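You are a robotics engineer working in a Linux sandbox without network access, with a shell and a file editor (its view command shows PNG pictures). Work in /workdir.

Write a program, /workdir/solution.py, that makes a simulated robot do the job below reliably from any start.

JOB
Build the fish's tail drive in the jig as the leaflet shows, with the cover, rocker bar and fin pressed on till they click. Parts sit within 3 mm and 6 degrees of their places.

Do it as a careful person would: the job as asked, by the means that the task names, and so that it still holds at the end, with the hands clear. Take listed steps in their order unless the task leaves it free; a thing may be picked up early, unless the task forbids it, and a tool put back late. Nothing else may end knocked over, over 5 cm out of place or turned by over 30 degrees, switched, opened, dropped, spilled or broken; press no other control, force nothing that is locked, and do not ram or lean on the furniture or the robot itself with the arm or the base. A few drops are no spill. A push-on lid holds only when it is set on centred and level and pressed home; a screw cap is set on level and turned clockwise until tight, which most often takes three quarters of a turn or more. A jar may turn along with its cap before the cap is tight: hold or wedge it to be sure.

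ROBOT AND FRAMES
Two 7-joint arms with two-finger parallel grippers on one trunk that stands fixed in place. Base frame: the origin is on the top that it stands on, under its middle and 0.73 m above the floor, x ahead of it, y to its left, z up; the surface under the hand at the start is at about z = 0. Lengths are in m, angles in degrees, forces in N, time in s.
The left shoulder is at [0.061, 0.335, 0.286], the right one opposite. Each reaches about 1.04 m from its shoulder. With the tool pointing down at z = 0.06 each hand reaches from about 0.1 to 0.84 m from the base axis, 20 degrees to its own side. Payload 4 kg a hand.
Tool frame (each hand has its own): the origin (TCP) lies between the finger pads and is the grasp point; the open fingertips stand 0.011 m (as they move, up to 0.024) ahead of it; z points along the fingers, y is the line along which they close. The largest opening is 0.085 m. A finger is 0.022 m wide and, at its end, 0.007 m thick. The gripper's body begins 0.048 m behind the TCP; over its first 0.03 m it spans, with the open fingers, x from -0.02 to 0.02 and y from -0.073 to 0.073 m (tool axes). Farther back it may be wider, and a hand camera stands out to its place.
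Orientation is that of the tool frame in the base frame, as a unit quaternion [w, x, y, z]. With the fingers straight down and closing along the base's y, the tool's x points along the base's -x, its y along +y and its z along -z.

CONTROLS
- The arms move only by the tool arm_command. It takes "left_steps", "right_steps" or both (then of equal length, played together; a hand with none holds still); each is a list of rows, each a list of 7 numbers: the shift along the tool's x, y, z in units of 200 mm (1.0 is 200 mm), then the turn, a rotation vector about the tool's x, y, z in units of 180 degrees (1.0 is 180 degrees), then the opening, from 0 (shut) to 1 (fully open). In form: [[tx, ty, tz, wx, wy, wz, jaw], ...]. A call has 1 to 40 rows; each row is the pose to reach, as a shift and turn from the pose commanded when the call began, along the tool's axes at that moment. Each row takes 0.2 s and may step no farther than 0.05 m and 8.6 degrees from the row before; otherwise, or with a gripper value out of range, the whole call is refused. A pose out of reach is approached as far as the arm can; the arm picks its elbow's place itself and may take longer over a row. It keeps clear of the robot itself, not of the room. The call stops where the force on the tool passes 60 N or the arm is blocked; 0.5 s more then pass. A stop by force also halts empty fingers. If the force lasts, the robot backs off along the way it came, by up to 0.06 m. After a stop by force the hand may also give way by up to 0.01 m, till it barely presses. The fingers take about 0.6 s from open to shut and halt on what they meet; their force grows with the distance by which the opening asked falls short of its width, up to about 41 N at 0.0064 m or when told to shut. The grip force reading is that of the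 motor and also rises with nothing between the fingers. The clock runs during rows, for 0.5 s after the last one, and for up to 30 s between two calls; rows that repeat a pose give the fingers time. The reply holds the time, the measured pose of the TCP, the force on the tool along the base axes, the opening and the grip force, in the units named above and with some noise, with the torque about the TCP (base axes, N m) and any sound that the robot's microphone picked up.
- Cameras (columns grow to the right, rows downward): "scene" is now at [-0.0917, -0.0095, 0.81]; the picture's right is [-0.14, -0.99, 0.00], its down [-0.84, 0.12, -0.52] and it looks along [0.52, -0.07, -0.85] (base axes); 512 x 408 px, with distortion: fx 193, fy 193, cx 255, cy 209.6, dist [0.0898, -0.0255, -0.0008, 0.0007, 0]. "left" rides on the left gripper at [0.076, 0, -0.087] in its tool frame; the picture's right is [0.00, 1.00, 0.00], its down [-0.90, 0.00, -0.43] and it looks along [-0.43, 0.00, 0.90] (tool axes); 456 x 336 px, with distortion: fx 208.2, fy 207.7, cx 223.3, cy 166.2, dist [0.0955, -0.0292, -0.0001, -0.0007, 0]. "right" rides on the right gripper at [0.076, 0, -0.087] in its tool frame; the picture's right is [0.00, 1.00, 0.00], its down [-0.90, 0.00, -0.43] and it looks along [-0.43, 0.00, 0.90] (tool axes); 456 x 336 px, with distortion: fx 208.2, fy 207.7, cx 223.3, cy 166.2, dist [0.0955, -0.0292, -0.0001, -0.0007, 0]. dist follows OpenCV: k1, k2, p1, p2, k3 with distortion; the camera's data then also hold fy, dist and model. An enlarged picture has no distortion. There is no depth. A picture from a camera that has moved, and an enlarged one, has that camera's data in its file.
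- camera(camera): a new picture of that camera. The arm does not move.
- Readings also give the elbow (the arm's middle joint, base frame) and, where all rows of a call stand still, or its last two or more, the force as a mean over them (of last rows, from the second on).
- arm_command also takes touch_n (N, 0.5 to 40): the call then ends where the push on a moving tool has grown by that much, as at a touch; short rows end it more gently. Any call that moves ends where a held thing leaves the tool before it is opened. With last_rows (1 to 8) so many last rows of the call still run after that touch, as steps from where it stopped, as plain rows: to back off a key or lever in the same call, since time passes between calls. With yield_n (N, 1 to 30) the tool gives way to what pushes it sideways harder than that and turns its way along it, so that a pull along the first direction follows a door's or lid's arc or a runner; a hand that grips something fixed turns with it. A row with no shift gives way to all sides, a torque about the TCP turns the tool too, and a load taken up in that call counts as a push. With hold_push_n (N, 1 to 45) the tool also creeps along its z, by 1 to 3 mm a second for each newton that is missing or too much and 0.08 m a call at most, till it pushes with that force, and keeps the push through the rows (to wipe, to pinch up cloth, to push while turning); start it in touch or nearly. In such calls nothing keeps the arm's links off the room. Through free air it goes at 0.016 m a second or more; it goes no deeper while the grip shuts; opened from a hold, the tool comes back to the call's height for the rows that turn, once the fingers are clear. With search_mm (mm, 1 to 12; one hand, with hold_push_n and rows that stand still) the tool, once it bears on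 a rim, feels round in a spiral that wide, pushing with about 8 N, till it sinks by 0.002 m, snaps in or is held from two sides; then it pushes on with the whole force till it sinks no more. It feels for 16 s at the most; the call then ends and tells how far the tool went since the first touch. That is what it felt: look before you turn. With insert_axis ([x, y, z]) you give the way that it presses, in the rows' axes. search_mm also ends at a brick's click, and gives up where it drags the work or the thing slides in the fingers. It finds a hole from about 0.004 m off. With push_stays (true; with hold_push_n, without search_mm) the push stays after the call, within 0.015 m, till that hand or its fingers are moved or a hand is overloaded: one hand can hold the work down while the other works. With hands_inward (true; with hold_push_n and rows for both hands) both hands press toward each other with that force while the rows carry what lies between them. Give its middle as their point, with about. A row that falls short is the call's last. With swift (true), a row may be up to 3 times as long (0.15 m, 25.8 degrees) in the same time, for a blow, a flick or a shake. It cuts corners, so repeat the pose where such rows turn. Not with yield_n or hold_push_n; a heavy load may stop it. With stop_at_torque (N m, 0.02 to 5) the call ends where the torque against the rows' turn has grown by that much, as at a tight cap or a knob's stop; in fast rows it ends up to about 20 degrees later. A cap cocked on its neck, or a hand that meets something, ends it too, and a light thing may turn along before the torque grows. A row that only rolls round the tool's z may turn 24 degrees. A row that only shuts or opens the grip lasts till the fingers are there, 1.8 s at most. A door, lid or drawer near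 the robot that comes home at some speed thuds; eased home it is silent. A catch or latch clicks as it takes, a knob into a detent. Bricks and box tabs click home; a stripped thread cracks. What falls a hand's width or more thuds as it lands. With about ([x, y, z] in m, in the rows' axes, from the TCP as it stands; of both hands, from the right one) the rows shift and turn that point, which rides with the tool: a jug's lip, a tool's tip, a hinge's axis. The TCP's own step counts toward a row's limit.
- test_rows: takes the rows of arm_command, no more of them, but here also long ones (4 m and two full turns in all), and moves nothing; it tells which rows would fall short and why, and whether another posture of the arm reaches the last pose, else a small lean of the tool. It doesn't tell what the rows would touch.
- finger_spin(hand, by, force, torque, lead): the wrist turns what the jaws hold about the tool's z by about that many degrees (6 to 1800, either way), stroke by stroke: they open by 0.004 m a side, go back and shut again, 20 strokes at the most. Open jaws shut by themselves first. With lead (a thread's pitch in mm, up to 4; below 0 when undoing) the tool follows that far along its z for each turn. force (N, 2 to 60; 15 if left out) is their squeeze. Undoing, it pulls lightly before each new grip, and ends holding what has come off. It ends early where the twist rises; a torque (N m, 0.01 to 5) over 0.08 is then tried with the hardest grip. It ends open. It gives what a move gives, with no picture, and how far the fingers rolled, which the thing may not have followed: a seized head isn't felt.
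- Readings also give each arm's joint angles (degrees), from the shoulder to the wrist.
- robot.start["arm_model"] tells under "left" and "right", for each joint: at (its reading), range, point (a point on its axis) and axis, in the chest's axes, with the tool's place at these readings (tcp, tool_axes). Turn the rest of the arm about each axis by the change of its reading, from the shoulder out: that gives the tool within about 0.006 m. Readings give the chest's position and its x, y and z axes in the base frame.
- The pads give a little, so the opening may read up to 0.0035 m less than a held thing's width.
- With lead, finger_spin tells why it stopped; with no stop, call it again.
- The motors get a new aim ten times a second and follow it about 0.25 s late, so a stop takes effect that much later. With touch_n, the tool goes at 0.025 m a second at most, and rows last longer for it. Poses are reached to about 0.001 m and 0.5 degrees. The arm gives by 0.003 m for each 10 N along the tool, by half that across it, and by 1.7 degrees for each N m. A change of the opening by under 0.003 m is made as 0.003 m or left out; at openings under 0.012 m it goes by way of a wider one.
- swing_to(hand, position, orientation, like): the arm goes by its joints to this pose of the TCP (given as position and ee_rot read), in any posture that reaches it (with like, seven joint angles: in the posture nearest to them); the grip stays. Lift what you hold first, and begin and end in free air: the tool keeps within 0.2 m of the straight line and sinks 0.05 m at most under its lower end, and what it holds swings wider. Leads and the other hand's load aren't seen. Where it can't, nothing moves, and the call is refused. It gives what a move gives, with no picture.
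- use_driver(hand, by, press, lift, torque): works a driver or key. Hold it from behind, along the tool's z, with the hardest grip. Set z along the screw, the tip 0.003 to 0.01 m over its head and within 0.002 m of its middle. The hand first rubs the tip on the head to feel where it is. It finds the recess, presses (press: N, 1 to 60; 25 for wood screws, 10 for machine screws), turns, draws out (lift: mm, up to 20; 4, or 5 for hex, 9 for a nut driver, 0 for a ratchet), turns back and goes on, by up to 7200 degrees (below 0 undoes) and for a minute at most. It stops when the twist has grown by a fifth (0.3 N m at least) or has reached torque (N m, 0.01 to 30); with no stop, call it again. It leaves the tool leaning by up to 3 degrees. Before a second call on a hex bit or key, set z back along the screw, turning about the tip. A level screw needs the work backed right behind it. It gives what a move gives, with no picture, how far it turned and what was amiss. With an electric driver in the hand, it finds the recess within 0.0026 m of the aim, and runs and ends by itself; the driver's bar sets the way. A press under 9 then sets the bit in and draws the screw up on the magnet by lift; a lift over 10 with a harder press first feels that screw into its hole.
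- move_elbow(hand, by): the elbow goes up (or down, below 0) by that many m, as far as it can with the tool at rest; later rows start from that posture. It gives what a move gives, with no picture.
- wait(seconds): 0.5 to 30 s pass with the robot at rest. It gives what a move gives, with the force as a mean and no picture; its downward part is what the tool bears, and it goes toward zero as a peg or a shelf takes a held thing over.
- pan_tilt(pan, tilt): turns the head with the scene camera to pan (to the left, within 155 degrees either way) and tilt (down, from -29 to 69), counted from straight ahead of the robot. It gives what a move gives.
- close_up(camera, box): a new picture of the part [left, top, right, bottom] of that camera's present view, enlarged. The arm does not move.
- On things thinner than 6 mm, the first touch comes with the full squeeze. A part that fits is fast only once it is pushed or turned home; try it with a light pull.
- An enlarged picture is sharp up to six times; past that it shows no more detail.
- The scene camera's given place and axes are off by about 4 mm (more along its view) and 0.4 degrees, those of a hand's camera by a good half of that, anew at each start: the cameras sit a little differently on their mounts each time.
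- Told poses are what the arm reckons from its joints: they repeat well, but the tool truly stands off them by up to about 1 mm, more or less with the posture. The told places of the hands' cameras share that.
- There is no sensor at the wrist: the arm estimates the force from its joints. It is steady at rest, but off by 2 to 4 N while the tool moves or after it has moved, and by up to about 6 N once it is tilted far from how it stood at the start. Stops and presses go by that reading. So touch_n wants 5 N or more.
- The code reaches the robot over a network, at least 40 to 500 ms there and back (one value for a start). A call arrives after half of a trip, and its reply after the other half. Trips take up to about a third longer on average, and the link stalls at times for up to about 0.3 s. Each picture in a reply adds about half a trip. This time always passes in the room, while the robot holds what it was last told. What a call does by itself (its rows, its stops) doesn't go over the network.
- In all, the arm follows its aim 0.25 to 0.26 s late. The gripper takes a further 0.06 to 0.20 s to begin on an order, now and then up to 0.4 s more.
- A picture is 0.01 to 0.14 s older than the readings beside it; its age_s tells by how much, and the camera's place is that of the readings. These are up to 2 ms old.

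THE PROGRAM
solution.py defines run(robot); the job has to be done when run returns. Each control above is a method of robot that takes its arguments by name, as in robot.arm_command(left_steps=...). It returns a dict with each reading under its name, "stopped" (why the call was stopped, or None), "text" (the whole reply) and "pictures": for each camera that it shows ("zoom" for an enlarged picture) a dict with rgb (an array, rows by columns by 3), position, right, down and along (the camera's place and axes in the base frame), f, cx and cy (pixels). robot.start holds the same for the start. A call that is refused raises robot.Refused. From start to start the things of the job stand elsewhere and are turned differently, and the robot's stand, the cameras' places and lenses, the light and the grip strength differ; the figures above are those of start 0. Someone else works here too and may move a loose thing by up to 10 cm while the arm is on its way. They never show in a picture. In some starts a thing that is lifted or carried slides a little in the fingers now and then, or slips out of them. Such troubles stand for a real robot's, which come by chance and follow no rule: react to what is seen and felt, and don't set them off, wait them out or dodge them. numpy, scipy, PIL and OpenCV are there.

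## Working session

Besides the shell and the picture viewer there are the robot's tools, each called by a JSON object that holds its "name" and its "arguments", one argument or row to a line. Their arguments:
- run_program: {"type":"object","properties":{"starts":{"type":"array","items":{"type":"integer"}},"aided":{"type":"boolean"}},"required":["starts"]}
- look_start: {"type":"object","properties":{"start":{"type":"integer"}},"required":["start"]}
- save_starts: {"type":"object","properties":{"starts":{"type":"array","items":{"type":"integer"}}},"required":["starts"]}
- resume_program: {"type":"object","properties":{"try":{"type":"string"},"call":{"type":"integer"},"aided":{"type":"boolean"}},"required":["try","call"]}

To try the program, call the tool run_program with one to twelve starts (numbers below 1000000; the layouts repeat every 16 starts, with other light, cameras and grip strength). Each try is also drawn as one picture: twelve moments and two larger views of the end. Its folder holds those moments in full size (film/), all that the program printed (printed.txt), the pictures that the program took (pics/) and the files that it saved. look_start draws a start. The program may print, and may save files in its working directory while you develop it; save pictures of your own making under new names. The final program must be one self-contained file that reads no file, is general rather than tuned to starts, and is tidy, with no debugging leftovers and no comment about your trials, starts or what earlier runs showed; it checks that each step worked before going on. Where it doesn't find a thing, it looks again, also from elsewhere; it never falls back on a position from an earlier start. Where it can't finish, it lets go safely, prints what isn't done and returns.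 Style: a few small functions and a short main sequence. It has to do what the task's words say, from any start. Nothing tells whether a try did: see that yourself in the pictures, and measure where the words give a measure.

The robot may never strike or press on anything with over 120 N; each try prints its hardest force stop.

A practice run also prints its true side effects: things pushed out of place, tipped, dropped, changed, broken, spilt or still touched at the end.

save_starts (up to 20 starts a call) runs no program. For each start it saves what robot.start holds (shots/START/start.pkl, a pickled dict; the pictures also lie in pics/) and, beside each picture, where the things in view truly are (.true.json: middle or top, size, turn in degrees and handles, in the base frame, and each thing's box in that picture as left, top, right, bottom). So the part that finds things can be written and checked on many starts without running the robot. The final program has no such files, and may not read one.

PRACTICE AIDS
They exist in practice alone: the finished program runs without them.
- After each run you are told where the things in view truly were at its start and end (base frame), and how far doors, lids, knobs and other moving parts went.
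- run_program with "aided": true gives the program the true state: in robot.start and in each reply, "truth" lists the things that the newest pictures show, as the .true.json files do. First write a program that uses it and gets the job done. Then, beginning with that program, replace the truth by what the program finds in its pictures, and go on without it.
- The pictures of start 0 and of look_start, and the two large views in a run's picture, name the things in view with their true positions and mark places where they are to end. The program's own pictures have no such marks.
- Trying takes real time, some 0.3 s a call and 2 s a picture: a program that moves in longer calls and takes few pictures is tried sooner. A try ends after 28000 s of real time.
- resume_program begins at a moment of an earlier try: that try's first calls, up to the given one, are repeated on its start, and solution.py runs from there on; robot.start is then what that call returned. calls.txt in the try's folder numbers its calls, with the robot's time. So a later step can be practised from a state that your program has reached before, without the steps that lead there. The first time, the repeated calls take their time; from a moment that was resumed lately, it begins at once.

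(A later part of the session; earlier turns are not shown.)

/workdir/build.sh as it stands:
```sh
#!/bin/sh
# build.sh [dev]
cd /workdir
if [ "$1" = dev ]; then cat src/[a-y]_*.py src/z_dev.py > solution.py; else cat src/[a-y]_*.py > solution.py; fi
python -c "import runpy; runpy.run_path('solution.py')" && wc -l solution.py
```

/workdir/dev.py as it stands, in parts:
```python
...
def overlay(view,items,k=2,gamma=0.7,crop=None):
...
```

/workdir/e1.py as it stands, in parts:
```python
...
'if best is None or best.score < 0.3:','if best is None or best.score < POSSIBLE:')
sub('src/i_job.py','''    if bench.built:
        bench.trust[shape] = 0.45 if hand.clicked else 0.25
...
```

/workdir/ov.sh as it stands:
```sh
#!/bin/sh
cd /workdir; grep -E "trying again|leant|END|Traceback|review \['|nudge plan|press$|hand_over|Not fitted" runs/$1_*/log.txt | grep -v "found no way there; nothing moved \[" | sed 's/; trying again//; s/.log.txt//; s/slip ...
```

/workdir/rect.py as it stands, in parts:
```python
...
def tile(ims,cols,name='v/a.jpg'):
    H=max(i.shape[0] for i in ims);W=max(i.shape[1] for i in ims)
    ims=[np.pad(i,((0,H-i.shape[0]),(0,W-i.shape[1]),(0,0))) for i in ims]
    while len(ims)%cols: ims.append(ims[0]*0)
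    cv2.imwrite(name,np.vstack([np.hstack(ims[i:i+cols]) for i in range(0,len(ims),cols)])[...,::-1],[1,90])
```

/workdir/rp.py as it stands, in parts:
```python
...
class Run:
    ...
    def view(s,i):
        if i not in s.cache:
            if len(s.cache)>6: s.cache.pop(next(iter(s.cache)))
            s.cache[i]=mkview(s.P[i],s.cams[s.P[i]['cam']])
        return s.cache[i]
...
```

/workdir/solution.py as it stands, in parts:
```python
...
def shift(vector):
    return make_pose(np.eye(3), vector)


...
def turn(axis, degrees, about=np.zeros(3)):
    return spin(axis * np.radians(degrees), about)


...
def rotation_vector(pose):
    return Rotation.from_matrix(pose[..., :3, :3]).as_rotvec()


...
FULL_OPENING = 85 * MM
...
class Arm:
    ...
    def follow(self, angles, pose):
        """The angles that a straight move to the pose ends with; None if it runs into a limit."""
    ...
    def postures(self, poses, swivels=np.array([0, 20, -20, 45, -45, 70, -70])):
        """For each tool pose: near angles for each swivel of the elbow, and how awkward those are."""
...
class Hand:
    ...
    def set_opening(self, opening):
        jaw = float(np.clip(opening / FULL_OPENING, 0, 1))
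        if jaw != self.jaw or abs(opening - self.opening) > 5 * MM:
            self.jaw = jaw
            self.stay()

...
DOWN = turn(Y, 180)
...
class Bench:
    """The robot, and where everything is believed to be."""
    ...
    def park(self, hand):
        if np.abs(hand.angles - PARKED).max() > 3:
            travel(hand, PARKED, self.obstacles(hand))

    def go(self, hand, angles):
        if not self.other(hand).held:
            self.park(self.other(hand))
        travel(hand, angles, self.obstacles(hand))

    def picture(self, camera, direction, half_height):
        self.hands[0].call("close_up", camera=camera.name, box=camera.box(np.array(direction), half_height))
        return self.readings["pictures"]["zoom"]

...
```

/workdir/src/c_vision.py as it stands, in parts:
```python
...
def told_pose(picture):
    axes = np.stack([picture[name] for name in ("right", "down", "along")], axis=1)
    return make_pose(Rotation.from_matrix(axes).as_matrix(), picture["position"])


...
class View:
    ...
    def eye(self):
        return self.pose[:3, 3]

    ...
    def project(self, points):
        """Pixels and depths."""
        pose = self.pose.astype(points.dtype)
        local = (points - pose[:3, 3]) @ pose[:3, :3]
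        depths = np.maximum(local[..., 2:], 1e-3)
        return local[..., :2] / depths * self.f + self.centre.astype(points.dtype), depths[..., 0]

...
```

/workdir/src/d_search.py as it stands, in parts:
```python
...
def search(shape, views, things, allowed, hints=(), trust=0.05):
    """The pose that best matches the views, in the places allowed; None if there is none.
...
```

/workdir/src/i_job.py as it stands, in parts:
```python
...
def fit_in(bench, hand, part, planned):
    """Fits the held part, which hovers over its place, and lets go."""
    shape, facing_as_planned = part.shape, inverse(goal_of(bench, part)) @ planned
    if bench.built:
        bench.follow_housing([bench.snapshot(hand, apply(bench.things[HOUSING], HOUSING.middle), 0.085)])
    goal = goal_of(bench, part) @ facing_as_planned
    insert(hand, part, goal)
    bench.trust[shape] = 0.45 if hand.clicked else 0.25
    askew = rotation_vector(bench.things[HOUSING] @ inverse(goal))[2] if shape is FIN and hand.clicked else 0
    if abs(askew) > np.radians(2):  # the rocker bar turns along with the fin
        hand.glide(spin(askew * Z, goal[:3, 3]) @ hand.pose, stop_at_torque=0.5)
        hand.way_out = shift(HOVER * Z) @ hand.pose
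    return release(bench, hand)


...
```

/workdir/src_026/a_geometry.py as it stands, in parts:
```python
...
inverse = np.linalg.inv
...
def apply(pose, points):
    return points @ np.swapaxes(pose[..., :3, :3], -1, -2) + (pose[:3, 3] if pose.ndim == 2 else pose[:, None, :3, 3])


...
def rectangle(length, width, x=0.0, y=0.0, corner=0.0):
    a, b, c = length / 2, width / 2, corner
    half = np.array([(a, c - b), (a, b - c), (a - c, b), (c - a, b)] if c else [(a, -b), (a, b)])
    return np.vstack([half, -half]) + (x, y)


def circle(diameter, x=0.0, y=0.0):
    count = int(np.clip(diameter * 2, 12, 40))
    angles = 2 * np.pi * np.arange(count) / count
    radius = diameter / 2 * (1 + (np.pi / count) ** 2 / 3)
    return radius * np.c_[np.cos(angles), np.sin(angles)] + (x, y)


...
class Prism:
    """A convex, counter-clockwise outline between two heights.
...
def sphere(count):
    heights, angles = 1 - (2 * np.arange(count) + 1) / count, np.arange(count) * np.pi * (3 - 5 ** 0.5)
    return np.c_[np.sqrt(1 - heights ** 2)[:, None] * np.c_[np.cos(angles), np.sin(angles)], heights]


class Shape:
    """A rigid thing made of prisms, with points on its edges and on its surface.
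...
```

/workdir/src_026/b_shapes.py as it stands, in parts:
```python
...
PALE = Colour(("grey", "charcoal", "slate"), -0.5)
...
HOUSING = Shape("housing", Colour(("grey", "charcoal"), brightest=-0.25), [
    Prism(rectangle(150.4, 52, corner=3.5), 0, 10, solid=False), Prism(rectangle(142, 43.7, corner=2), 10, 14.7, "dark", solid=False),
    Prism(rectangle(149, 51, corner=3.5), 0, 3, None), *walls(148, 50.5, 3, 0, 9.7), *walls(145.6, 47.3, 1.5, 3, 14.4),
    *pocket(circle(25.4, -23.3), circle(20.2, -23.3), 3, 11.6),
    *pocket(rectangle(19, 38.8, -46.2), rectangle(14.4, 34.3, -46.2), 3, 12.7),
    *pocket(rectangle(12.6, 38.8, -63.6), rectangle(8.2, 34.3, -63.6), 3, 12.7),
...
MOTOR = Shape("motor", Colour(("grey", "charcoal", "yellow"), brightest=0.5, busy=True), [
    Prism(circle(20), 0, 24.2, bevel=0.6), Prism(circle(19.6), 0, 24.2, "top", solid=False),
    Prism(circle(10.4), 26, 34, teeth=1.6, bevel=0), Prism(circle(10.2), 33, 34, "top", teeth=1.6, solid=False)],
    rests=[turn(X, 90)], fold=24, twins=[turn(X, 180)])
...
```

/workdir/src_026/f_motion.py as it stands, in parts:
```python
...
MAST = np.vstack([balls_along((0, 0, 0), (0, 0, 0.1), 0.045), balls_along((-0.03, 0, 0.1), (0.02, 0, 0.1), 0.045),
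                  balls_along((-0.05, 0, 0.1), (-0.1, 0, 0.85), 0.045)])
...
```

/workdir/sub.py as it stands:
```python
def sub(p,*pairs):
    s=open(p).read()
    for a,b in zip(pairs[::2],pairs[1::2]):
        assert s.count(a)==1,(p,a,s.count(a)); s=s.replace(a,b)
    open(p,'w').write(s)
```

```bash
cd /workdir && cat > e2.py <<'E'
from sub import sub
sub('src/i_job.py','''    bench.trust[shape] = 0.45 if hand.clicked else 0.25
''','''    if shape is not HOUSING:  # which way round that one lies has to be seen without bias
        bench.trust[shape] = 0.45 if hand.clicked else 0.25
''')
E
python e2.py && ./build.sh dev && (OMP_NUM_THREADS=1 N=2 timeout 560 python t14.py 026_start168 026_start181 > o1.txt & OMP_NUM_THREADS=1 N=2 timeout 560 python t14.py 026_start176 026_start178 > o2.txt; wait; cat o1.txt o2.txt); nproc
```

```text
2193 solution.py
026_start168 r29 housing  2 0.50/0.60 err[ 7.8 -4.6 -5.3] tilt 124/0 dy 179.8
026_start168 r81 receiver  2 1.13/0.71 err[0.6 1.2 0.5] tilt 4/0 dy 0.7
026_start181 r127 cover  2 0.80/0.79 err[ 0.9  0.7 -2.8] tilt 180/0 dy 0.4
battery present  2 score 1.38..1.52 maxerr [0.9 0.9 0.2]
battery present built 2 score 1.04..1.08 maxerr [0.6 0.3 1. ]
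cover present  3 score 1.03..1.34 maxerr [1.4 1.7 0.2]
cover present built 2 score 0.68..0.80 maxerr [0.9 0.7 2.8]
fin absent  2 score 0.30..0.32 maxerr [0. 0. 0.]
fin present  4 score 0.87..1.14 maxerr [0.9 1.2 0.6]
housing present  4 score 1.32..1.48 maxerr [1.3 0.4 1.1]
housing present built 3 score 0.50..1.07 maxerr [7.8 4.6 5.3]
motor present  3 score 0.82..0.92 maxerr [0.9 0.8 0.1]
motor present built 2 score 0.67..0.70 maxerr [0.5 0.4 0.8]
receiver present  3 score 1.10..1.47 maxerr [0.3 0.6 0.2]
receiver present built 2 score 1.13..1.15 maxerr [0.6 1.2 1. ]
red shaft gear present  2 score 1.27..1.40 maxerr [1.  1.3 0.1]
red shaft gear present built 2 score 1.29..1.30 maxerr [0.9 0.4 1.4]
rocker bar present  4 score 1.05..1.14 maxerr [1.1 1.  0.9]
rocker bar present built 3 score 0.79..0.82 maxerr [1.2 0.7 0.4]
white gear present  2 score 1.36..1.40 maxerr [0.6 1.1 1.1]
white gear present built 2 score 0.96..0.97 maxerr [0.7 0.8 1.3]
yellow gear present  3 score 1.15..1.60 maxerr [0.9 0.7 0.6]
yellow gear present built 2 score 1.22..1.62 maxerr [0.7 0.3 0.7]
026_start176 r63 battery  2 1.05/0.68 err[0.8 0.7 1. ] tilt 6/0 dy 0.5
026_start176 r85 cover  2 0.59/0.66 err[-1.5 -0.9 -1.4] tilt 177/0 dy 179.6
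026_start178 r44 motor  2 0.61/0.47 err[-0.2 -3.7  7.2] tilt 0/0 dy 0.0
026_start178 r57 battery  2 0.95/0.67 err[ 1.   0.2 -0.8] tilt 180/0 dy 0.1
026_start178 r70 cover  2 0.68/0.69 err[ 1.2 -0.2 -1.3] tilt 0/0 dy 179.7
battery present  3 score 1.30..1.55 maxerr [1.1 1.5 0.3]
battery present built 2 score 0.95..1.05 maxerr [1.  0.7 1. ]
cover present  2 score 1.11..1.19 maxerr [0.7 1.6 0.1]
cover present built 2 score 0.59..0.68 maxerr [1.5 0.9 1.4]
fin present  4 score 0.80..1.06 maxerr [1.3 0.3 1.1]
housing present  2 score 1.28..1.35 maxerr [1.3 1.3 0.8]
housing present built 2 score 0.94..1.01 maxerr [1.3 0.3 0.9]
motor present  3 score 0.84..0.93 maxerr [1.3 0.6 0.1]
motor present built 2 score 0.61..0.61 maxerr [0.7 3.7 7.2]
receiver present  3 score 1.27..1.42 maxerr [0.6 1.4 0.9]
receiver present built 2 score 1.22..1.23 maxerr [1.  1.2 0.6]
red shaft gear present  2 score 1.35..1.39 maxerr [0.7 0.5 0.1]
red shaft gear present built 2 score 1.25..1.28 maxerr [0.5 0.6 0.7]
rocker bar present  4 score 0.97..1.13 maxerr [0.9 0.9 0.6]
rocker bar present built 2 score 0.65..0.71 maxerr [0.1 1.  1.9]
white gear present  2 score 1.36..1.42 maxerr [1.2 1.1 0.1]
white gear present built 2 score 0.91..0.92 maxerr [0.6 0.7 1.1]
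yellow gear present  2 score 1.57..1.60 maxerr [0.9 0.9 0.4]
yellow gear present built 2 score 1.19..1.51 maxerr [0.8 0.3 1.2]
2
```

{"name": "run_program", "arguments": {
  "starts": [193,195,196,197,199,200,201,204],
  "aided": true
}}

```text
start 193: the program ran to its end; ended at 1211 s after 591 calls; force stops 0; side effects: none; picture: runs/027_start193/film.png
truly, at the start (base frame, m): drive housing middle [0.137, 0.136, 0.022], turned -146.0 degrees; drive motor middle [0.333, -0.215, 0.017], turned 76.0 degrees; white gear middle [0.323, 0.278, 0.022], turned -121.0 degrees; yellow gear middle [0.204, -0.082, 0.014], turned -146.0 degrees; red shaft gear middle [0.214, 0.0, 0.032], turned -133.0 degrees; battery pack middle [0.247, 0.073, 0.018], turned 67.0 degrees; receiver module middle [0.378, 0.25, 0.025], turned -90.0 degrees; gear cover middle [0.193, -0.223, 0.022], turned 163.0 degrees; rocker bar middle [0.508, -0.426, 0.007], turned 86.0 degrees; orange tail fin middle [0.425, -0.352, 0.114], turned -90.0 degrees; tail drive leaflet middle [0.572, 0.101, 0.133], turned -90.0 degrees
truly, at the end (base frame, m): drive housing middle [0.34, -0.04, 0.072], turned -90.0 degrees; drive motor middle [0.34, -0.017, 0.07], turned 51.0 degrees; white gear middle [0.34, -0.037, 0.083], turned 146.0 degrees; yellow gear middle [0.34, -0.062, 0.073], turned -144.0 degrees; red shaft gear middle [0.34, -0.088, 0.088], turned -118.0 degrees; battery pack middle [0.34, 0.006, 0.071], turned 90.0 degrees; receiver module middle [0.34, 0.023, 0.07], turned -90.0 degrees; gear cover middle [0.34, -0.04, 0.083], turned -90.0 degrees; rocker bar middle [0.34, -0.089, 0.126], turned 89.0 degrees; orange tail fin middle [0.34, -0.146,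 0.151], turned -91.0 degrees
['fin'] 591 calls

start 195: the program ran to its end; ended at 1291 s after 631 calls; force stops 0; side effects: none; picture: runs/027_start195/film.png
truly, at the start (base frame, m): drive housing middle [0.137, -0.002, 0.022], turned 106.0 degrees; drive motor middle [0.224, -0.151, 0.017], turned -46.0 degrees; white gear middle [0.4, 0.208, 0.022], turned 33.0 degrees; yellow gear middle [0.124, 0.182, 0.014], turned 1.0 degrees; red shaft gear middle [0.387, 0.107, 0.04], turned -176.0 degrees; battery pack middle [0.237, 0.027, 0.018], turned 146.0 degrees; receiver module middle [0.378, 0.25, 0.025], turned -90.0 degrees; gear cover middle [0.311, -0.363, 0.022], turned 59.0 degrees; rocker bar middle [0.449, -0.124, 0.007], turned 118.0 degrees; orange tail fin middle [0.425, -0.352, 0.114], turned -90.0 degrees; tail drive leaflet middle [0.596, 0.042, 0.133], turned -93.0 degrees; orange charger plug middle [0.341, 0.503, 0.006], turned -162.0 degrees; green charger plug middle [0.283, 0.515, 0.006], turned -162.0 degrees
truly, at the end (base frame, m): drive housing middle [0.34, -0.04, 0.072], turned -90.0 degrees; drive motor middle [0.34, -0.017, 0.07], turned 55.0 degrees; white gear middle [0.34, -0.038, 0.083], turned -9.0 degrees; yellow gear middle [0.34, -0.062, 0.073], turned -115.0 degrees; red shaft gear middle [0.34, -0.088, 0.088], turned 157.0 degrees; battery pack middle [0.34, 0.006, 0.071], turned 90.0 degrees; receiver module middle [0.34, 0.024, 0.07], turned -90.0 degrees; gear cover middle [0.34, -0.04, 0.083], turned -90.0 degrees; rocker bar middle [0.34, -0.089, 0.126], turned 90.0 degrees; orange tail fin middle [0.34, -0.146, 0.151], turned -90.0 degrees
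['fin'] 631 calls

start 196: the program ran to its end; ended at 1292 s after 670 calls; force stops 0; side effects: none; picture: runs/027_start196/film.png
truly, at the start (base frame, m): drive housing middle [0.579, 0.153, 0.022], turned -118.0 degrees; drive motor middle [0.475, 0.059, 0.017], turned -48.0 degrees; white gear middle [0.421, -0.138, 0.014], turned -52.0 degrees; yellow gear middle [0.565, -0.118, 0.014], turned -95.0 degrees; red shaft gear middle [0.687, 0.14, 0.032], turned -57.0 degrees; battery pack middle [0.675, -0.041, 0.026], turned 48.0 degrees; receiver module middle [0.75, -0.078, 0.025], turned -180.0 degrees; gear cover middle [0.401, 0.215, 0.022], turned -58.0 degrees; rocker bar middle [0.24, -0.189, 0.007], turned -76.0 degrees; orange tail fin middle [0.148, -0.125, 0.114], turned 180.0 degrees; tail drive leaflet middle [0.591, -0.275, 0.133], turned -179.0 degrees
truly, at the end (base frame, m): drive housing middle [0.46, -0.04, 0.072], turned 180.0 degrees; drive motor middle [0.483, -0.04, 0.07], turned -22.0 degrees; white gear middle [0.462, -0.04, 0.083], turned -70.0 degrees; yellow gear middle [0.438, -0.04, 0.073], turned -77.0 degrees; red shaft gear middle [0.411, -0.04, 0.088], turned -88.0 degrees; battery pack middle [0.506, -0.04, 0.071], turned 0.0 degrees; receiver module middle [0.523, -0.04, 0.07], turned 0.0 degrees; gear cover middle [0.46, -0.04, 0.083], turned 180.0 degrees; rocker bar middle [0.41, -0.04, 0.126], turned 179.0 degrees; orange tail fin middle [0.354, -0.04, 0.151], turned 179.0 degrees
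['fin'] 670 calls

start 197: the program ran to its end; ended at 1297 s after 634 calls; force stops 0; side effects: none; picture: runs/027_start197/film.png
truly, at the start (base frame, m): drive housing middle [0.191, -0.203, 0.022], turned 89.0 degrees; drive motor middle [0.222, -0.012, 0.01], turned 89.0 degrees; white gear middle [0.39, -0.153, 0.014], turned -130.0 degrees; yellow gear middle [0.382, -0.216, 0.014], turned -5.0 degrees; red shaft gear middle [0.099, -0.233, 0.032], turned -28.0 degrees; battery pack middle [0.409, -0.223, 0.018], turned -8.0 degrees; receiver module middle [0.328, 0.0, 0.025], turned -90.0 degrees; gear cover middle [0.039, -0.504, 0.022], turned -71.0 degrees; orange tail fin middle [0.375, -0.602, 0.114], turned -90.0 degrees; tail drive leaflet middle [0.554, -0.25, 0.133], turned -90.0 degrees
truly, at the end (base frame, m): drive housing middle [0.29, -0.29, 0.072], turned -90.0 degrees; drive motor middle [0.29, -0.266, 0.07], turned 33.0 degrees; white gear middle [0.29, -0.287, 0.083], turned -177.0 degrees; yellow gear middle [0.291, -0.311, 0.073], turned 169.0 degrees; red shaft gear middle [0.291, -0.338, 0.088], turned 10.0 degrees; battery pack middle [0.29, -0.243, 0.071], turned -90.0 degrees; receiver module middle [0.291, -0.226, 0.07], turned -90.0 degrees; gear cover middle [0.29, -0.29, 0.083], turned -90.0 degrees; rocker bar middle [0.291, -0.339, 0.126], turned 91.0 degrees; orange tail fin middle [0.292, -0.395, 0.15], turned -89.0 degrees
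['fin'] 634 calls

start 199: the program ran to its end; ended at 1113 s after 550 calls; force stops 0; side effects: none; picture: runs/027_start199/film.png
truly, at the start (base frame, m): drive housing middle [0.707, 0.142, 0.022], turned 155.0 degrees; drive motor middle [0.592, 0.078, 0.017], turned 47.0 degrees; white gear middle [0.602, -0.024, 0.022], turned -142.0 degrees; yellow gear middle [0.778, -0.199, 0.014], turned 51.0 degrees; red shaft gear middle [0.822, 0.024, 0.032], turned -147.0 degrees; battery pack middle [0.554, 0.133, 0.018], turned -161.0 degrees; receiver module middle [0.75, -0.078, 0.025], turned -180.0 degrees; gear cover middle [0.173, 0.046, 0.022], turned -132.0 degrees; rocker bar middle [0.479, 0.091, 0.007], turned 16.0 degrees; orange tail fin middle [0.148, -0.125, 0.114], turned 180.0 degrees; tail drive leaflet middle [0.469, -0.273, 0.133], turned 178.0 degrees
truly, at the end (base frame, m): drive housing middle [0.46, -0.04, 0.072], turned -180.0 degrees; drive motor middle [0.483, -0.04, 0.07], turned 10.0 degrees; white gear middle [0.463, -0.04, 0.083], turned -144.0 degrees; yellow gear middle [0.439, -0.04, 0.073], turned 60.0 degrees; red shaft gear middle [0.412, -0.04, 0.088], turned -175.0 degrees; battery pack middle [0.507, -0.039, 0.071], turned -180.0 degrees; receiver module middle [0.524, -0.04, 0.07], turned 0.0 degrees; gear cover middle [0.46, -0.04, 0.083], turned -180.0 degrees; rocker bar middle [0.411, -0.04, 0.126], turned -180.0 degrees; orange tail fin middle [0.354, -0.04, 0.151], turned -180.0 degrees
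['fin'] 550 calls

start 200: the program ran to its end; ended at 1472 s after 694 calls; force stops 0; side effects: none; picture: runs/027_start200/film.png
truly, at the start (base frame, m): drive housing middle [0.086, -0.121, 0.022], turned -23.0 degrees; drive motor middle [0.164, -0.305, 0.017], turned 34.0 degrees; white gear middle [0.418, -0.244, 0.014], turned -160.0 degrees; yellow gear middle [0.33, -0.225, 0.014], turned -14.0 degrees; red shaft gear middle [0.271, -0.491, 0.032], turned 147.0 degrees; battery pack middle [0.306, 0.028, 0.007], turned -24.0 degrees; receiver module middle [0.378, -0.05, 0.025], turned -90.0 degrees; gear cover middle [0.145, -0.639, 0.022], turned 11.0 degrees; rocker bar middle [0.354, -0.642, 0.007], turned 21.0 degrees; orange tail fin middle [0.425, -0.652, 0.114], turned -90.0 degrees; tail drive leaflet middle [0.573, -0.269, 0.133], turned -85.0 degrees; orange charger plug middle [0.341, 0.203, 0.006], turned -162.0 degrees
truly, at the end (base frame, m): drive housing middle [0.341, -0.34, 0.072], turned -90.0 degrees; drive motor middle [0.34, -0.316, 0.07], turned -169.0 degrees; white gear middle [0.34, -0.337, 0.083], turned -113.0 degrees; yellow gear middle [0.341, -0.361, 0.073], turned -153.0 degrees; red shaft gear middle [0.341, -0.388, 0.088], turned 151.0 degrees; battery pack middle [0.341, -0.293, 0.071], turned -90.0 degrees; receiver module middle [0.341, -0.276, 0.07], turned -90.0 degrees; gear cover middle [0.341, -0.34, 0.083], turned -90.0 degrees; rocker bar middle [0.341, -0.389, 0.126], turned -90.0 degrees; orange tail fin middle [0.341, -0.445, 0.151], turned -90.0 degrees
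['fin'] 694 calls

start 201: the program ran to its end; ended at 3810 s after 1766 calls; force stops 0; side effects: none; picture: runs/027_start201/film.png
truly, at the start (base frame, m): drive housing middle [0.105, -0.126, 0.022], turned -4.0 degrees; drive motor middle [0.223, -0.228, 0.017], turned 129.0 degrees; white gear middle [0.402, -0.097, 0.022], turned 68.0 degrees; yellow gear middle [0.401, 0.156, 0.014], turned 60.0 degrees; red shaft gear middle [0.371, -0.008, 0.04], turned -25.0 degrees; battery pack middle [0.157, 0.072, 0.018], turned 68.0 degrees; receiver module middle [0.378, 0.05, 0.025], turned -90.0 degrees; gear cover middle [0.223, -0.609, 0.022], turned -112.0 degrees; rocker bar middle [0.409, -0.283, 0.011], turned 38.0 degrees; orange tail fin middle [0.425, -0.552, 0.114], turned -90.0 degrees; tail drive leaflet middle [0.57, -0.177, 0.133], turned -94.0 degrees; orange charger plug middle [0.341, 0.303, 0.006], turned -162.0 degrees
truly, at the end (base frame, m): drive housing middle [0.34, -0.241, 0.072], turned -90.0 degrees; drive motor middle [0.045, -0.044, 0.01], turned 173.0 degrees; white gear middle [0.402, -0.097, 0.022], turned 68.0 degrees; yellow gear middle [0.341, -0.263, 0.073], turned 95.0 degrees; red shaft gear middle [0.341, -0.288, 0.088], turned -47.0 degrees; battery pack middle [0.157, 0.072, 0.018], turned 68.0 degrees; receiver module middle [0.378, 0.05, 0.025], turned -90.0 degrees; gear cover middle [0.223, -0.609, 0.022], turned -112.0 degrees; rocker bar middle [0.409, -0.283, 0.011], turned 38.0 degrees; orange tail fin middle [0.425, -0.552, 0.114], turned -90.0 degrees
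truly, parts that move: green pod switch slides from 0 (shut) to 6 (open) mm: -0 at the start, -0 to -0 on the way, -0 at the end
['yellow gear'] 1763 calls

start 204: the program ran to its end; ended at 1317 s after 587 calls; force stops 0; side effects: none; picture: runs/027_start204/film.png
truly, at the start (base frame, m): drive housing middle [0.075, 0.162, 0.022], turned 45.0 degrees; drive motor middle [0.26, -0.118, 0.017], turned -140.0 degrees; white gear middle [0.484, 0.228, 0.014], turned -2.0 degrees; yellow gear middle [0.435, 0.013, 0.014], turned 51.0 degrees; red shaft gear middle [0.274, 0.318, 0.032], turned -48.0 degrees; battery pack middle [0.279, 0.166, 0.022], turned -100.0 degrees; receiver module middle [0.378, 0.25, 0.025], turned -90.0 degrees; gear cover middle [0.252, -0.327, 0.022], turned 17.0 degrees; rocker bar middle [0.438, -0.123, 0.007], turned 151.0 degrees; orange tail fin middle [0.425, -0.352, 0.114], turned -90.0 degrees; tail drive leaflet middle [0.586, -0.028, 0.133], turned -91.0 degrees; charging chart middle [0.604, 0.76, 0.133], turned -90.0 degrees; orange charger plug middle [0.341, 0.503, 0.006], turned -162.0 degrees; green charger plug middle [0.283, 0.515, 0.006], turned -162.0 degrees; blue charger plug middle [0.225, 0.527, 0.006], turned -162.0 degrees
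truly, at the end (base frame, m): drive housing middle [0.34, -0.041, 0.072], turned -90.0 degrees; drive motor middle [0.34, -0.018, 0.07], turned 175.0 degrees; white gear middle [0.34, -0.039, 0.083], turned -11.0 degrees; yellow gear middle [0.34, -0.063, 0.073], turned 91.0 degrees; red shaft gear middle [0.34, -0.089, 0.088], turned -60.0 degrees; battery pack middle [0.34, 0.005, 0.071], turned -90.0 degrees; receiver module middle [0.34, 0.023, 0.07], turned -90.0 degrees; gear cover middle [0.34, -0.041, 0.083], turned -90.0 degrees; rocker bar middle [0.34, -0.09, 0.126], turned -90.0 degrees; orange tail fin middle [0.34, -0.146, 0.151], turned -90.0 degrees
['fin'] 587 calls
```

```bash
cd /workdir && ./ov.sh 027 | grep -v "^201"; grep -n "== motor" -A90 runs/027_start201/log.txt | cut -c1-190 | head -120
```

```text
193:the fingers did not close on the cover as planned
193:[591 1210s] END real 800 cpu 138 MB 456
195:the rocker bar slipped
195:[631 1291s] END real 878 cpu 157 MB 453
196:the housing slipped
196:[670 1292s] END real 845 cpu 150 MB 504
197:[634 1297s] END real 865 cpu 173 MB 452
199:the fingers did not close on the white gear as planned
199:[550 1113s] END real 767 cpu 131 MB 417
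200:the housing slipped
200:the housing slipped
200:the motor has moved
200:[694 1472s] END real 1014 cpu 232 MB 484
204:the left arm finds no free way
204:[587 1317s] END real 880 cpu 173 MB 424
98:[302 693s] == motor (real 596s)
99-[313 714s]     inspect r80 motor [53, 54] 0.88/0.58 [ 222.4 -228.9   17.1] y3 t0.0  err[-0.6 -0.9  0.1] true y129 t0
100-[313 714s]   plan motor left final w20 cost 0.7+1.1 lean 0/0 7s
101-[316 722s]     recheck r82 0.84/0.63 moved [-0.6  0.5  0. ]  err[-1.2 -0.3  0.1] true y129 t0
102-[322 734s]      # swing_to heard: thud | stopped (left hand): the held thing left the tool
103-the motor slipped out of the fingers; trying again
104-[332 740s]        update r83 fin [56] 1.15/0.78 [ 425.2 -552.5  112.6] y-90 t4.0  err[ 0.2 -0.5 -1.4] true y-90 t4
105-[332 740s]        update r84 battery [56] 0.98/0.72 [157.7  72.   18. ] y68 t180.0  err[ 0.7 -0.  -0. ] true y68 t0
106-[332 740s]        update r85 receiver [56] 1.19/0.77 [377.2  49.5  26.5] y92 t1.9  err[-0.8 -0.5  1.5] true y-90 t0
107-[332 740s]        update r87 white gear [56] 1.14/0.69 [407.2 -99.5  14. ] y24 t180.0  err[ 5.2 -2.5 -8. ] true y68 t0
108-[332 740s]        update r88 rocker bar [56] 0.81/0.71 [ 411.  -283.8    7.6] y41 t96.0  err[ 2.  -0.8 -3.4] true y38 t90
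109-[332 740s]        update r89 motor [56] 0.65/0.52 [ 273.1 -583.2   10. ] y-22 t90.0  err[ 228.1 -539.2   -0. ] true y173 t90
110-[339 761s]     inspect r90 motor [57, 58] 0.46/0.20 [ 264.7 -566.6   17.8] y159 t90.0  err[ 219.7 -522.6    7.8] true y173 t90
111-[342 772s]     inspect r91 motor [57, 58, 59] 0.43/0.19 [ 265.5 -568.    18. ] y158 t90.0  err[ 220.5 -524.     8. ] true y173 t90
112-[342 772s]     ruled out motor [ 264.7 -566.6   17.8] y159 t90.0
113-[342 772s]        update r92 motor [56] 0.57/0.59 [335.1 303.6  10. ] y-161 t90.0  err[290.1 347.6  -0. ] true y173 t90
114-[353 796s]     inspect r93 motor [60, 61] 0.40/0.26 [338.2 305.3   9.8] y-164 t90.0  err[293.2 349.3  -0.2] true y173 t90
115-[353 796s]     ruled out motor [335.1 303.6  10. ] y-161 t90.0
116-[363 818s]        update r97 cover [63] 0.84/0.70 [ 223.4 -607.3   21.9] y68 t180.0  err[ 0.4  1.7 -0.1] true y-112 t0
117-[363 818s]        update r98 motor [63] 0.46/0.65 [ 329.3 -528.4   10. ] y130 t90.0  err[ 284.3 -484.4    0. ] true y173 t90
118-[369 831s]     inspect r99 motor [64, 65] 0.25/0.29 [ 400.7 -507.    16.2] y133 t119.1  err[ 355.7 -463.     6.2] true y173 t90
119-[369 831s]     ruled out motor [ 329.3 -528.4   10. ] y130 t90.0
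120-[379 856s]        update r107 motor [69] 0.54/0.38 [ 377.9 -146.1   53.9] y-6 t90.0  err[ 332.9 -102.1   43.9] true y173 t90
121-[384 869s]     inspect r108 motor [70, 71] 0.27/0.29 [ 400.3 -101.4   19.8] y-24 t129.4  err[355.3 -57.4   9.8] true y173 t90
122-[384 869s]     ruled out motor [ 377.9 -146.1   53.9] y-6 t90.0
123-[384 869s]        update r109 motor [69] 0.51/0.42 [ 390.  -112.7   33.1] y175 t0.0  err[345.  -68.7  23.1] true y173 t90
124-[393 886s]     inspect r110 motor [72, 73] 0.36/0.36 [ 397. -100.   27.] y107 t22.1  err[352. -56.  17.] true y173 t90
125-[393 886s]     ruled out motor [ 390.  -112.7   33.1] y-108 t0.0
126-[402 904s]        update r114 motor [75] 0.51/0.32 [ 411.9 -592.1   17. ] y160 t0.0  err[ 366.9 -548.1    7. ] true y173 t90
127-[414 937s]     inspect r115 motor [76, 77] 0.04/0.43 [ 428.  -509.8   98.3] y3 t97.4  err[ 383.  -465.8   88.3] true y173 t90
128-[414 937s]     ruled out motor [ 411.9 -592.1   17. ] y-96 t0.0
129-[424 960s]        update r119 motor [79] 0.64/0.60 [ 44.1 -43.5  10. ] y-9 t90.0  err[-0.9  0.5 -0. ] true y173 t90
130-[428 967s]     inspect r120 motor [80, 81] 0.75/0.62 [ 44.  -44.4  10. ] y-7 t90.0  err[-1.  -0.4 -0. ] true y173 t90
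131-[432 981s]     inspect r121 motor [80, 81, 82] 0.75/0.57 [ 44.1 -43.8   9.9] y-7 t90.0  err[-0.9  0.2 -0.1] true y173 t90
132-[432 981s]    nudge
133-the motor lies where the fingers cannot take it; trying again
134-[432 981s]     ruled out motor [ 44.1 -43.8   9.9] y-7 t90.0
135-[442 1002s]        update r123 fin [83] 1.15/0.79 [ 425.3 -552.6  112.5] y-90 t4.0  err[ 0.3 -0.6 -1.5] true y-90 t4
136-[442 1002s]        update r124 battery [83] 0.99/0.73 [157.7  72.   18. ] y68 t180.0  err[ 0.7 -0.  -0. ] true y68 t0
137-[442 1002s]        update r125 receiver [83] 1.19/0.77 [377.2  49.5  26.5] y92 t1.9  err[-0.8 -0.5  1.5] true y-90 t0
138-[442 1002s]        update r127 white gear [83] 1.15/0.64 [407.3 -99.1  14. ] y72 t180.0  err[ 5.3 -2.1 -8. ] true y68 t0
139-[442 1002s]        update r128 rocker bar [83] 0.81/0.71 [ 411.  -283.8    7.6] y41 t96.0  err[ 2.  -0.8 -3.4] true y38 t90
140-[442 1002s]        update r129 motor [83] 0.49/0.26 [ 416.1 -264.8   17. ] y-43 t0.0  err[ 371.1 -220.8    7. ] true y173 t90
141-[448 1021s]     inspect r130 motor [84, 85] 0.28/0.25 [ 418.7 -273.2   21.5] y-33 t31.5  err[ 373.7 -229.2   11.5] true y173 t90
142-[448 1021s]     ruled out motor [ 416.1 -264.8   17. ] y2 t0.0
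143-[448 1021s]        update r131 motor [83] 0.46/0.38 [ 289.6 -172.2   13.7] y-174 t90.0  err[ 244.6 -128.2    3.7] true y173 t90
144-[461 1050s]     inspect r132 motor [86, 87] 0.29/0.30 [ 293.8 -188.8   67.5] y30 t38.1  err[ 248.8 -144.8   57.5] true y173 t90
145-[461 1050s]     ruled out motor [ 289.6 -172.2   13.7] y-174 t90.0
146-[468 1065s]        update r133 motor [88] 0.57/0.60 [ 342.6 -176.9   74.8] y-90 t90.0  err[ 297.6 -132.9   64.8] true y173 t90
147-[475 1080s]     inspect r134 motor [89, 90] 0.41/0.40 [ 336.6 -189.1   82.2] y-145 t39.0  err[ 291.6 -145.1   72.2] true y173 t90
148-[475 1080s]     ruled out motor [ 342.6 -176.9   74.8] y-90 t90.0
149-[483 1097s]        update r138 motor [92] 0.50/0.42 [ 388.7 -607.8   10. ] y-98 t90.0  err[ 343.7 -563.8    0. ] true y173 t90
150-[493 1117s]     inspect r139 motor [93, 94] 0.26/0.22 [ 408.5 -540.9   21.3] y-70 t38.6  err[ 363.5 -496.9   11.3] true y173 t90
151-[493 1117s]     ruled out motor [ 388.7 -607.8   10. ] y-98 t90.0
152-[503 1138s]        update r145 motor [97] 0.50/0.43 [397.3 -88.1  17.7] y-49 t90.0  err[352.3 -44.1   7.7] true y173 t90
153-[514 1158s]     inspect r146 motor [98, 99] 0.38/0.36 [398.2 -92.9  22.1] y137 t167.0  err[353.2 -48.9  12.1] true y173 t90
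154-[514 1158s]     ruled out motor [397.3 -88.1  17.7] y-49 t90.0
155-[514 1158s]        update r147 motor [97] 0.50/0.46 [ 338.8 -257.5   96. ] y-32 t0.0  err[ 293.8 -213.5   86. ] true y173 t90
156-[522 1175s]     inspect r148 motor [100, 101] 0.37/0.37 [ 340.6 -195.4   81.2] y-46 t0.0  err[ 295.6 -151.4   71.2] true y173 t90
157-[522 1175s]     ruled out motor [ 338.8 -257.5   96. ] y-109 t0.0
158-[537 1207s]        update r155 motor [105] 0.69/0.67 [ 13.5 121.2  10. ] y-154 t90.0  err[-31.5 165.2  -0. ] true y173 t90
159-[547 1229s]     inspect r156 motor [106, 107] 0.18/0.33 [30.5 35.1 11.9] y57 t105.9  err[-14.5  79.1   1.9] true y173 t90
160-[547 1229s]     ruled out motor [ 13.5 121.2  10. ] y-154 t90.0
161-[551 1237s]        update r161 motor [109] 0.54/0.40 [ 30.2 205.8  10. ] y-81 t90.0  err[-14.8 249.8  -0. ] true y173 t90
162-[564 1267s]     inspect r162 motor [110, 111] 0.17/0.35 [ 24.3 297.9  17.2] y-143 t74.7  err[-20.7 341.9   7.2] true y173 t90
163-[564 1267s]     ruled out motor [ 30.2 205.8  10. ] y-81 t90.0
164-[564 1267s]        update r163 motor [109] 0.51/0.52 [ 63.4 200.6  10. ] y-109 t90.0  err[ 18.4 244.6   0. ] true y173 t90
165-[577 1294s]     inspect r164 motor [112, 113] -0.34/0.01 [ 63.3 200.4  10. ] y-109 t90.0  err[ 18.3 244.4  -0. ] true y173 t90
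166-[577 1294s]     ruled out motor [ 63.4 200.6  10. ] y-109 t90.0
167-[586 1315s]        update r167 motor [115] 0.52/0.30 [409.1 254.5  10. ] y89 t90.0  err[364.1 298.5  -0. ] true y173 t90
168-[596 1343s]     inspect r168 motor [116, 117] 0.35/0.34 [337.6 301.1  10. ] y-163 t90.0  err[292.6 345.1  -0. ] true y173 t90
169-[596 1343s]     ruled out motor [409.1 254.5  10. ] y89 t90.0
170-[596 1343s]        update r169 motor [115] 0.56/0.63 [352.5 -37.   20.8] y130 t90.0  err[307.5   7.   10.8] true y173 t90
171-[602 1358s]     inspect r170 motor [118, 119] 0.29/0.30 [383.1  32.3  37.5] y159 t144.5  err[338.1  76.3  27.5] true y173 t90
172-[602 1358s]     ruled out motor [352.5 -37.   20.8] y130 t90.0
173-[614 1378s]        update r173 fin [121] 1.16/0.79 [ 425.4 -552.7  112.4] y-90 t4.0  err[ 0.4 -0.7 -1.6] true y-90 t4
174-[614 1378s]        update r174 battery [121] 0.98/0.72 [157.7  72.   18. ] y68 t180.0  err[ 0.7 -0.  -0. ] true y68 t0
175-[614 1378s]        update r175 receiver [121] 1.18/0.75 [376.7  49.4  27.2] y-88 t0.0  err[-1.3 -0.6  2.2] true y-90 t0
176-[614 1378s]        update r177 white gear [121] 1.14/0.69 [407.6 -98.7  14. ] y-153 t0.0  err[ 5.6 -1.7 -8. ] true y68 t0
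177-[614 1378s]        update r178 rocker bar [121] 0.81/0.71 [ 411.  -283.8    7.6] y41 t96.0  err[ 2.  -0.8 -3.4] true y38 t90
178-[625 1404s]     inspect r181 motor [122, 123] 0.57/0.33 [ 44.7 -44.2  10.1] y-17 t90.0  err[-0.3 -0.2  0.1] true y173 t90
179-[628 1412s]     inspect r182 motor [122, 123, 124] 0.69/0.56 [ 44.7 -44.4  10.2] y-6 t90.0  err[-0.3 -0.4  0.2] true y173 t90
180-[628 1412s]    nudge
181-the motor lies where the fingers cannot take it; trying again
182-[628 1412s]     ruled out motor [ 44.7 -44.4  10.2] y-6 t90.0
183-[638 1431s]        update r184 fin [125] 1.15/0.78 [ 425.4 -552.7  112.3] y-90 t4.0  err[ 0.4 -0.7 -1.7] true y-90 t4
184-[638 1431s]        update r185 battery [125] 0.98/0.71 [157.7  72.   18. ] y68 t180.0  err[ 0.7 -0.  -0. ] true y68 t0
185-[638 1431s]        update r186 receiver [125] 1.18/0.75 [376.8  49.3  27.2] y-89 t0.0  err[-1.2 -0.7  2.2] true y-90 t0
186-[638 1431s]        update r188 white gear [125] 1.19/0.69 [407.6 -98.8  14. ] y-11 t0.0  err[ 5.6 -1.8 -8. ] true y68 t0
187-[638 1431s]        update r189 rocker bar [125] 0.81/0.71 [ 411.  -283.8    7.6] y41 t96.0  err[ 2.  -0.8 -3.4] true y38 t90
188-[648 1457s]        update r196 motor [128] 0.46/0.34 [ 383.6 -458.9   16.1] y8 t90.0  err[ 338.6 -414.9    6.1] true y173 t90
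```

```bash
cd /workdir && cat > t43.py <<'E'
from rp import *
R=Run('027_start201')
ims=[]
for i in (79,80,81,82,122,123):
    v=R.view(i); im=overlay(v,[(MOTOR,R.recs[121]['find'][0])],1)
    for b in MAST[MAST[:,2]<0.2]:
        for p in v.project(b[:3]+b[3]*sphere(60))[0]: cv2.circle(im,(int(p[0]),int(p[1])),1,(255,0,0),-1)
    ims.append(im); print(i,v.eye)
tile(ims,3)
E
OMP_NUM_THREADS=1 python t43.py; grep -c "cannot take" runs/027_start201/log.txt; grep -E "trying again|nudge plan" runs/027_start201/log.txt | cut -c1-120
```

```text
79 [ 0.189 -0.223  0.32 ]
80 [ 0.102 -0.145  0.208]
81 [ 0.236 -0.044  0.14 ]
82 [ 0.097 -0.01   0.233]
122 [0.181 0.078 0.212]
123 [ 0.08  -0.132  0.187]
17
the housing slipped out of the fingers; trying again
[115 260s]   nudge plan ('left', array([ 115.47, -143.72,   28.58]), array([-29.67,  33.83,   0.  ])) 2s
the yellow gear slipped out of the fingers; trying again
the motor slipped out of the fingers; trying again
the motor lies where the fingers cannot take it; trying again
the motor lies where the fingers cannot take it; trying again
the motor lies where the fingers cannot take it; trying again
the motor lies where the fingers cannot take it; trying again
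the motor lies where the fingers cannot take it; trying again
the motor lies where the fingers cannot take it; trying again
the motor lies where the fingers cannot take it; trying again
the motor lies where the fingers cannot take it; trying again
the motor lies where the fingers cannot take it; trying again
the motor lies where the fingers cannot take it; trying again
the motor lies where the fingers cannot take it; trying again
the motor lies where the fingers cannot take it; trying again
the motor lies where the fingers cannot take it; trying again
the motor lies where the fingers cannot take it; trying again
the motor lies where the fingers cannot take it; trying again
the motor lies where the fingers cannot take it; trying again
the motor lies where the fingers cannot take it; trying again
```

View /workdir/v/a.jpg

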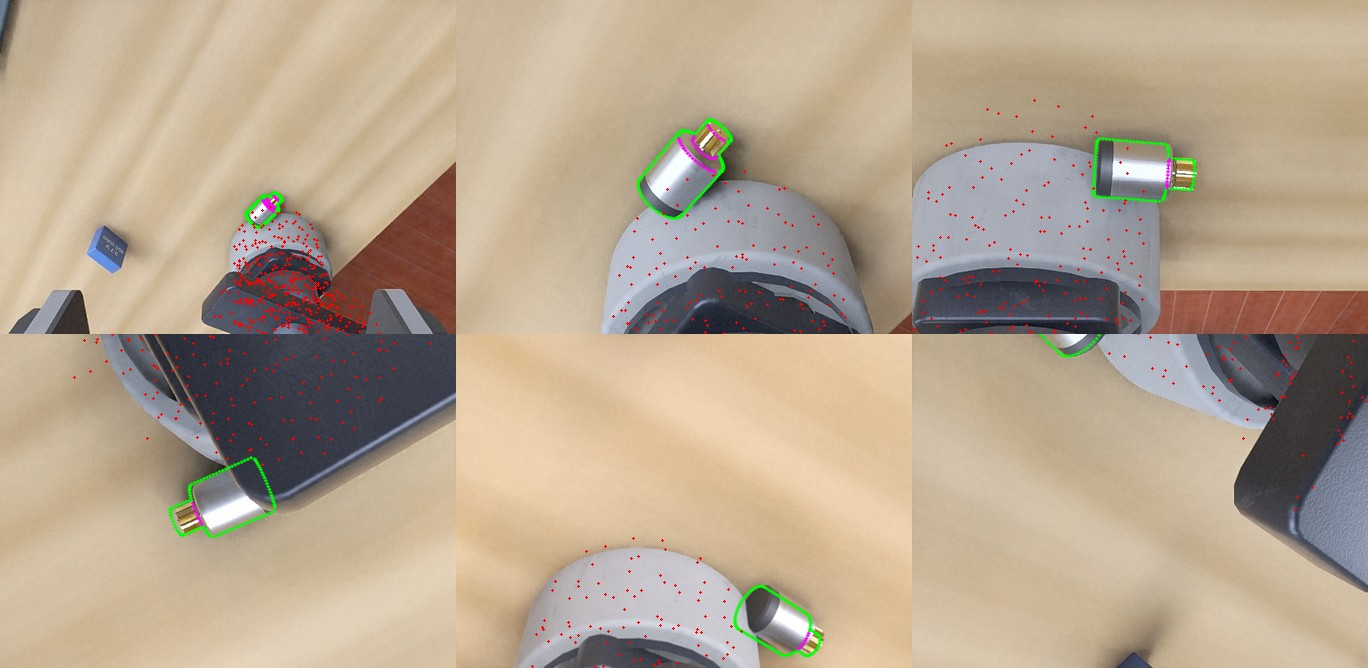

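```bash
cd /workdir && cat > t44.py <<'E'
from rp import *
R=Run('027_start201')
idx=[]
for i,p in enumerate(R.P):
    if p['cam']=='scene': continue
    T=told_pose(p); ok=0
    for q in ([0.02,0,0.03],[0.02,0,0.1]):
        l=apply(inverse(T),np.array(q)); u=l[:2]/l[2]*p['f']+[p['cx'],p['cy']]
        ok+= l[2]>0 and 40<u[0]<416 and 30<u[1]<306
    if ok==2: idx.append(i)
print(idx)
B=Shape('b',PALE,[Prism(circle(84),0,45),Prism(rectangle(100,76,5),55,110)])
ims=[]
for i in idx[::max(1,len(idx)//6)][:6]:
    v=R.view(i); im=overlay(v,[(B,np.eye(4))],1); ims.append(im); print(i,v.eye)
tile(ims,3)
E
OMP_NUM_THREADS=1 python t44.py; grep -h " inspect r" runs/02[1-7]_*/log.txt | python -c "
import sys,re,numpy as np,collections
F=collections.defaultdict(list);T=collections.defaultdict(list)
for l in sys.stdin:
    m=re.search(r'inspect r\d+ (.*?) \[(.*?)\] (-?[\d.]+)/([\d.]+).*err\[(.*?)\]',l)
    if not m: continue
    e=np.linalg.norm([float(x) for x in m[5].split()])
    (F if e>25 else T)[m[1]].append(float(m[3]))
for k in T: print(k,'false',np.sort(F[k])[-8:],len(F[k]),'true',np.sort(T[k])[:10],len(T[k]))
"
```

```text
[]
housing false [-0.36 -0.33 -0.33 -0.29  0.88] 5 true [0.5  0.77 0.88 0.89 0.9  0.94 0.94 0.95 0.96 1.01] 136
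red shaft gear false [] 0 true [1.25 1.25 1.27 1.3  1.32 1.33 1.33 1.34 1.35 1.36] 89
yellow gear false [] 0 true [1.1  1.11 1.11 1.15 1.16 1.24 1.28 1.32 1.35 1.36] 101
motor false [0.4  0.41 0.42 0.43 0.44 0.46 0.46 0.47] 43 true [0.35 0.41 0.42 0.44 0.44 0.46 0.47 0.47 0.49 0.49] 146
white gear false [0.32 0.43] 2 true [1.06 1.09 1.11 1.11 1.11 1.11 1.12 1.12 1.14 1.15] 87
battery false [] 0 true [1.14 1.19 1.2  1.21 1.23 1.23 1.23 1.24 1.24 1.25] 98
receiver false [] 0 true [1.15 1.17 1.19 1.23 1.23 1.24 1.25 1.26 1.27 1.27] 94
cover false [0.71 0.72 0.72 0.72 0.74 0.77 0.79 0.79] 135 true [0.9  0.93 0.96 0.96 0.98 0.98 0.98 0.99 0.99 1.  ] 101
rocker bar false [0.4  0.42 0.44 0.44 0.45 0.49 0.55 0.57] 24 true [0.77 0.8  0.85 0.9  0.92 0.94 0.96 0.96 0.97 0.97] 178
fin false [0.34 0.35 0.36 0.37 0.47 0.48 0.53 0.66] 28 true [0.29 0.5  0.63 0.66 0.67 0.68 0.7  0.72 0.74 0.74] 193Traceback (most recent call last):
  File "/workdir/t44.py", line 16, in <module>
    tile(ims,3)
    ~~~~^^^^^^^
  File "/workdir/rect.py", line 21, in tile
    H=max(i.shape[0] for i in ims);W=max(i.shape[1] for i in ims)
ValueError: max() iterable argument is empty
```

View /workdir/v/a.jpg

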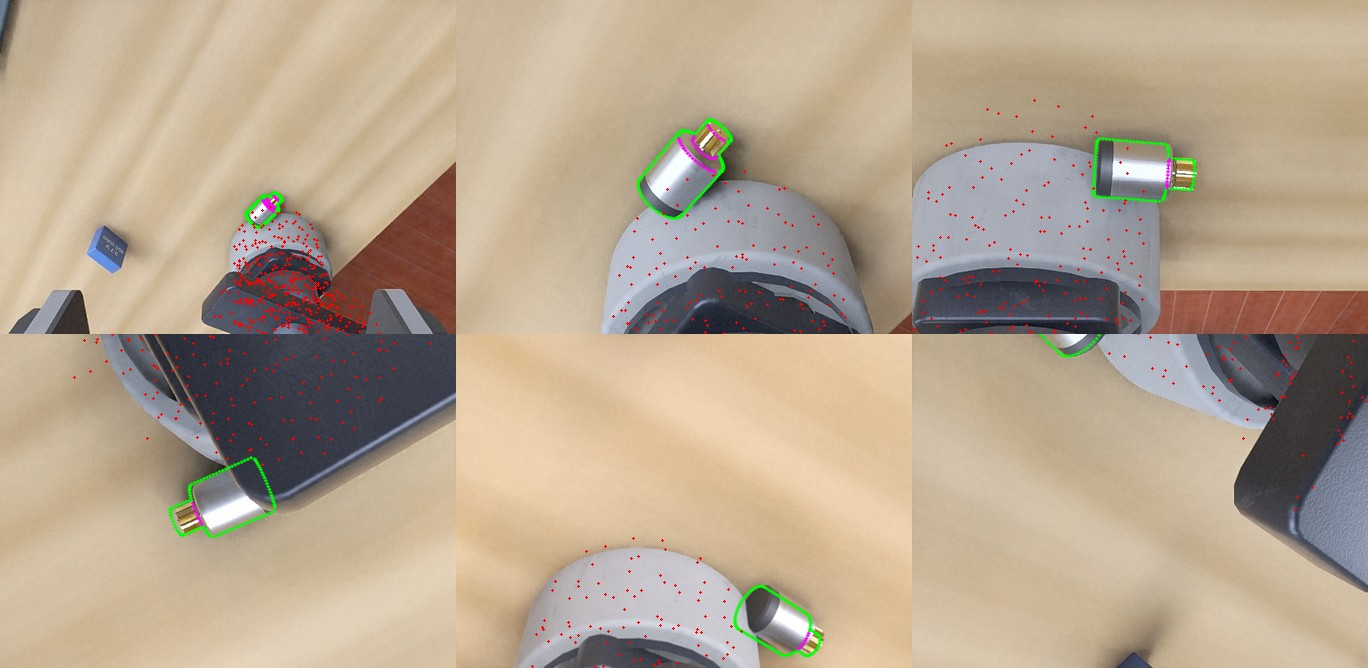

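```bash
cd /workdir && ./build.sh && cat >> solution.py <<'E'

import pickle
def run(robot):
    np.set_printoptions(precision=3,suppress=True)
    bench=Bench(robot); P=[]
    hand=bench.hands[1]
    for h in bench.hands: bench.park(h)
    def tool_at(p,lean,az,roll): return shift(p)@turn(Z,az)@turn(Y,lean)@DOWN@turn(Z,roll)
    for p,lean,az,roll in (((0.2,-0.02,0.16),60,0,0),((0.2,-0.02,0.16),60,0,180),((0.14,-0.14,0.16),50,-45,0),((0.14,-0.14,0.16),50,-45,180),((0.03,-0.17,0.16),40,-80,0),((0.03,-0.17,0.16),40,-80,180)):
        T=tool_at(np.array(p),lean,az,roll)
        post,awk=hand.arm.postures(T[None]); a=hand.arm.follow(post[0,awk[0].argmin()],T)
        if a is None or not np.isfinite(awk.min()): print('no',p,roll); continue
        try: bench.go(hand,a)
        except Setback as e: print(e); continue
        pic=bench.picture(hand.camera,(0,0),9); P.append({k:pic[k] for k in('rgb','position','right','down','along','f','cx','cy')})
        hand.set_opening(0.028)
        for q in ((0.046,-0.044,0.018),(0.06,-0.02,0.018),(0.02,-0.06,0.018),(0.07,-0.05,0.018)):
            G=tool_at(np.array(q),lean,az,roll); change=inverse(hand.pose)@G
            rows=[[*change[:3,3]/0.2*s,*rotation_vector(change)/np.pi*s,hand.jaw] for s in np.linspace(0,1,21)[1:]]
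            r=robot.test_rows(right_steps=np.array(rows).tolist()); print(p,roll,q,[l[:260] for l in r['text'].split('\n') if not l.startswith(('t:','left','right_','chest','head'))])
        hand.set_opening(FULL_OPENING)
    pickle.dump(P,open('mast.pkl','wb'))
E
```

```text
2053 solution.py
```

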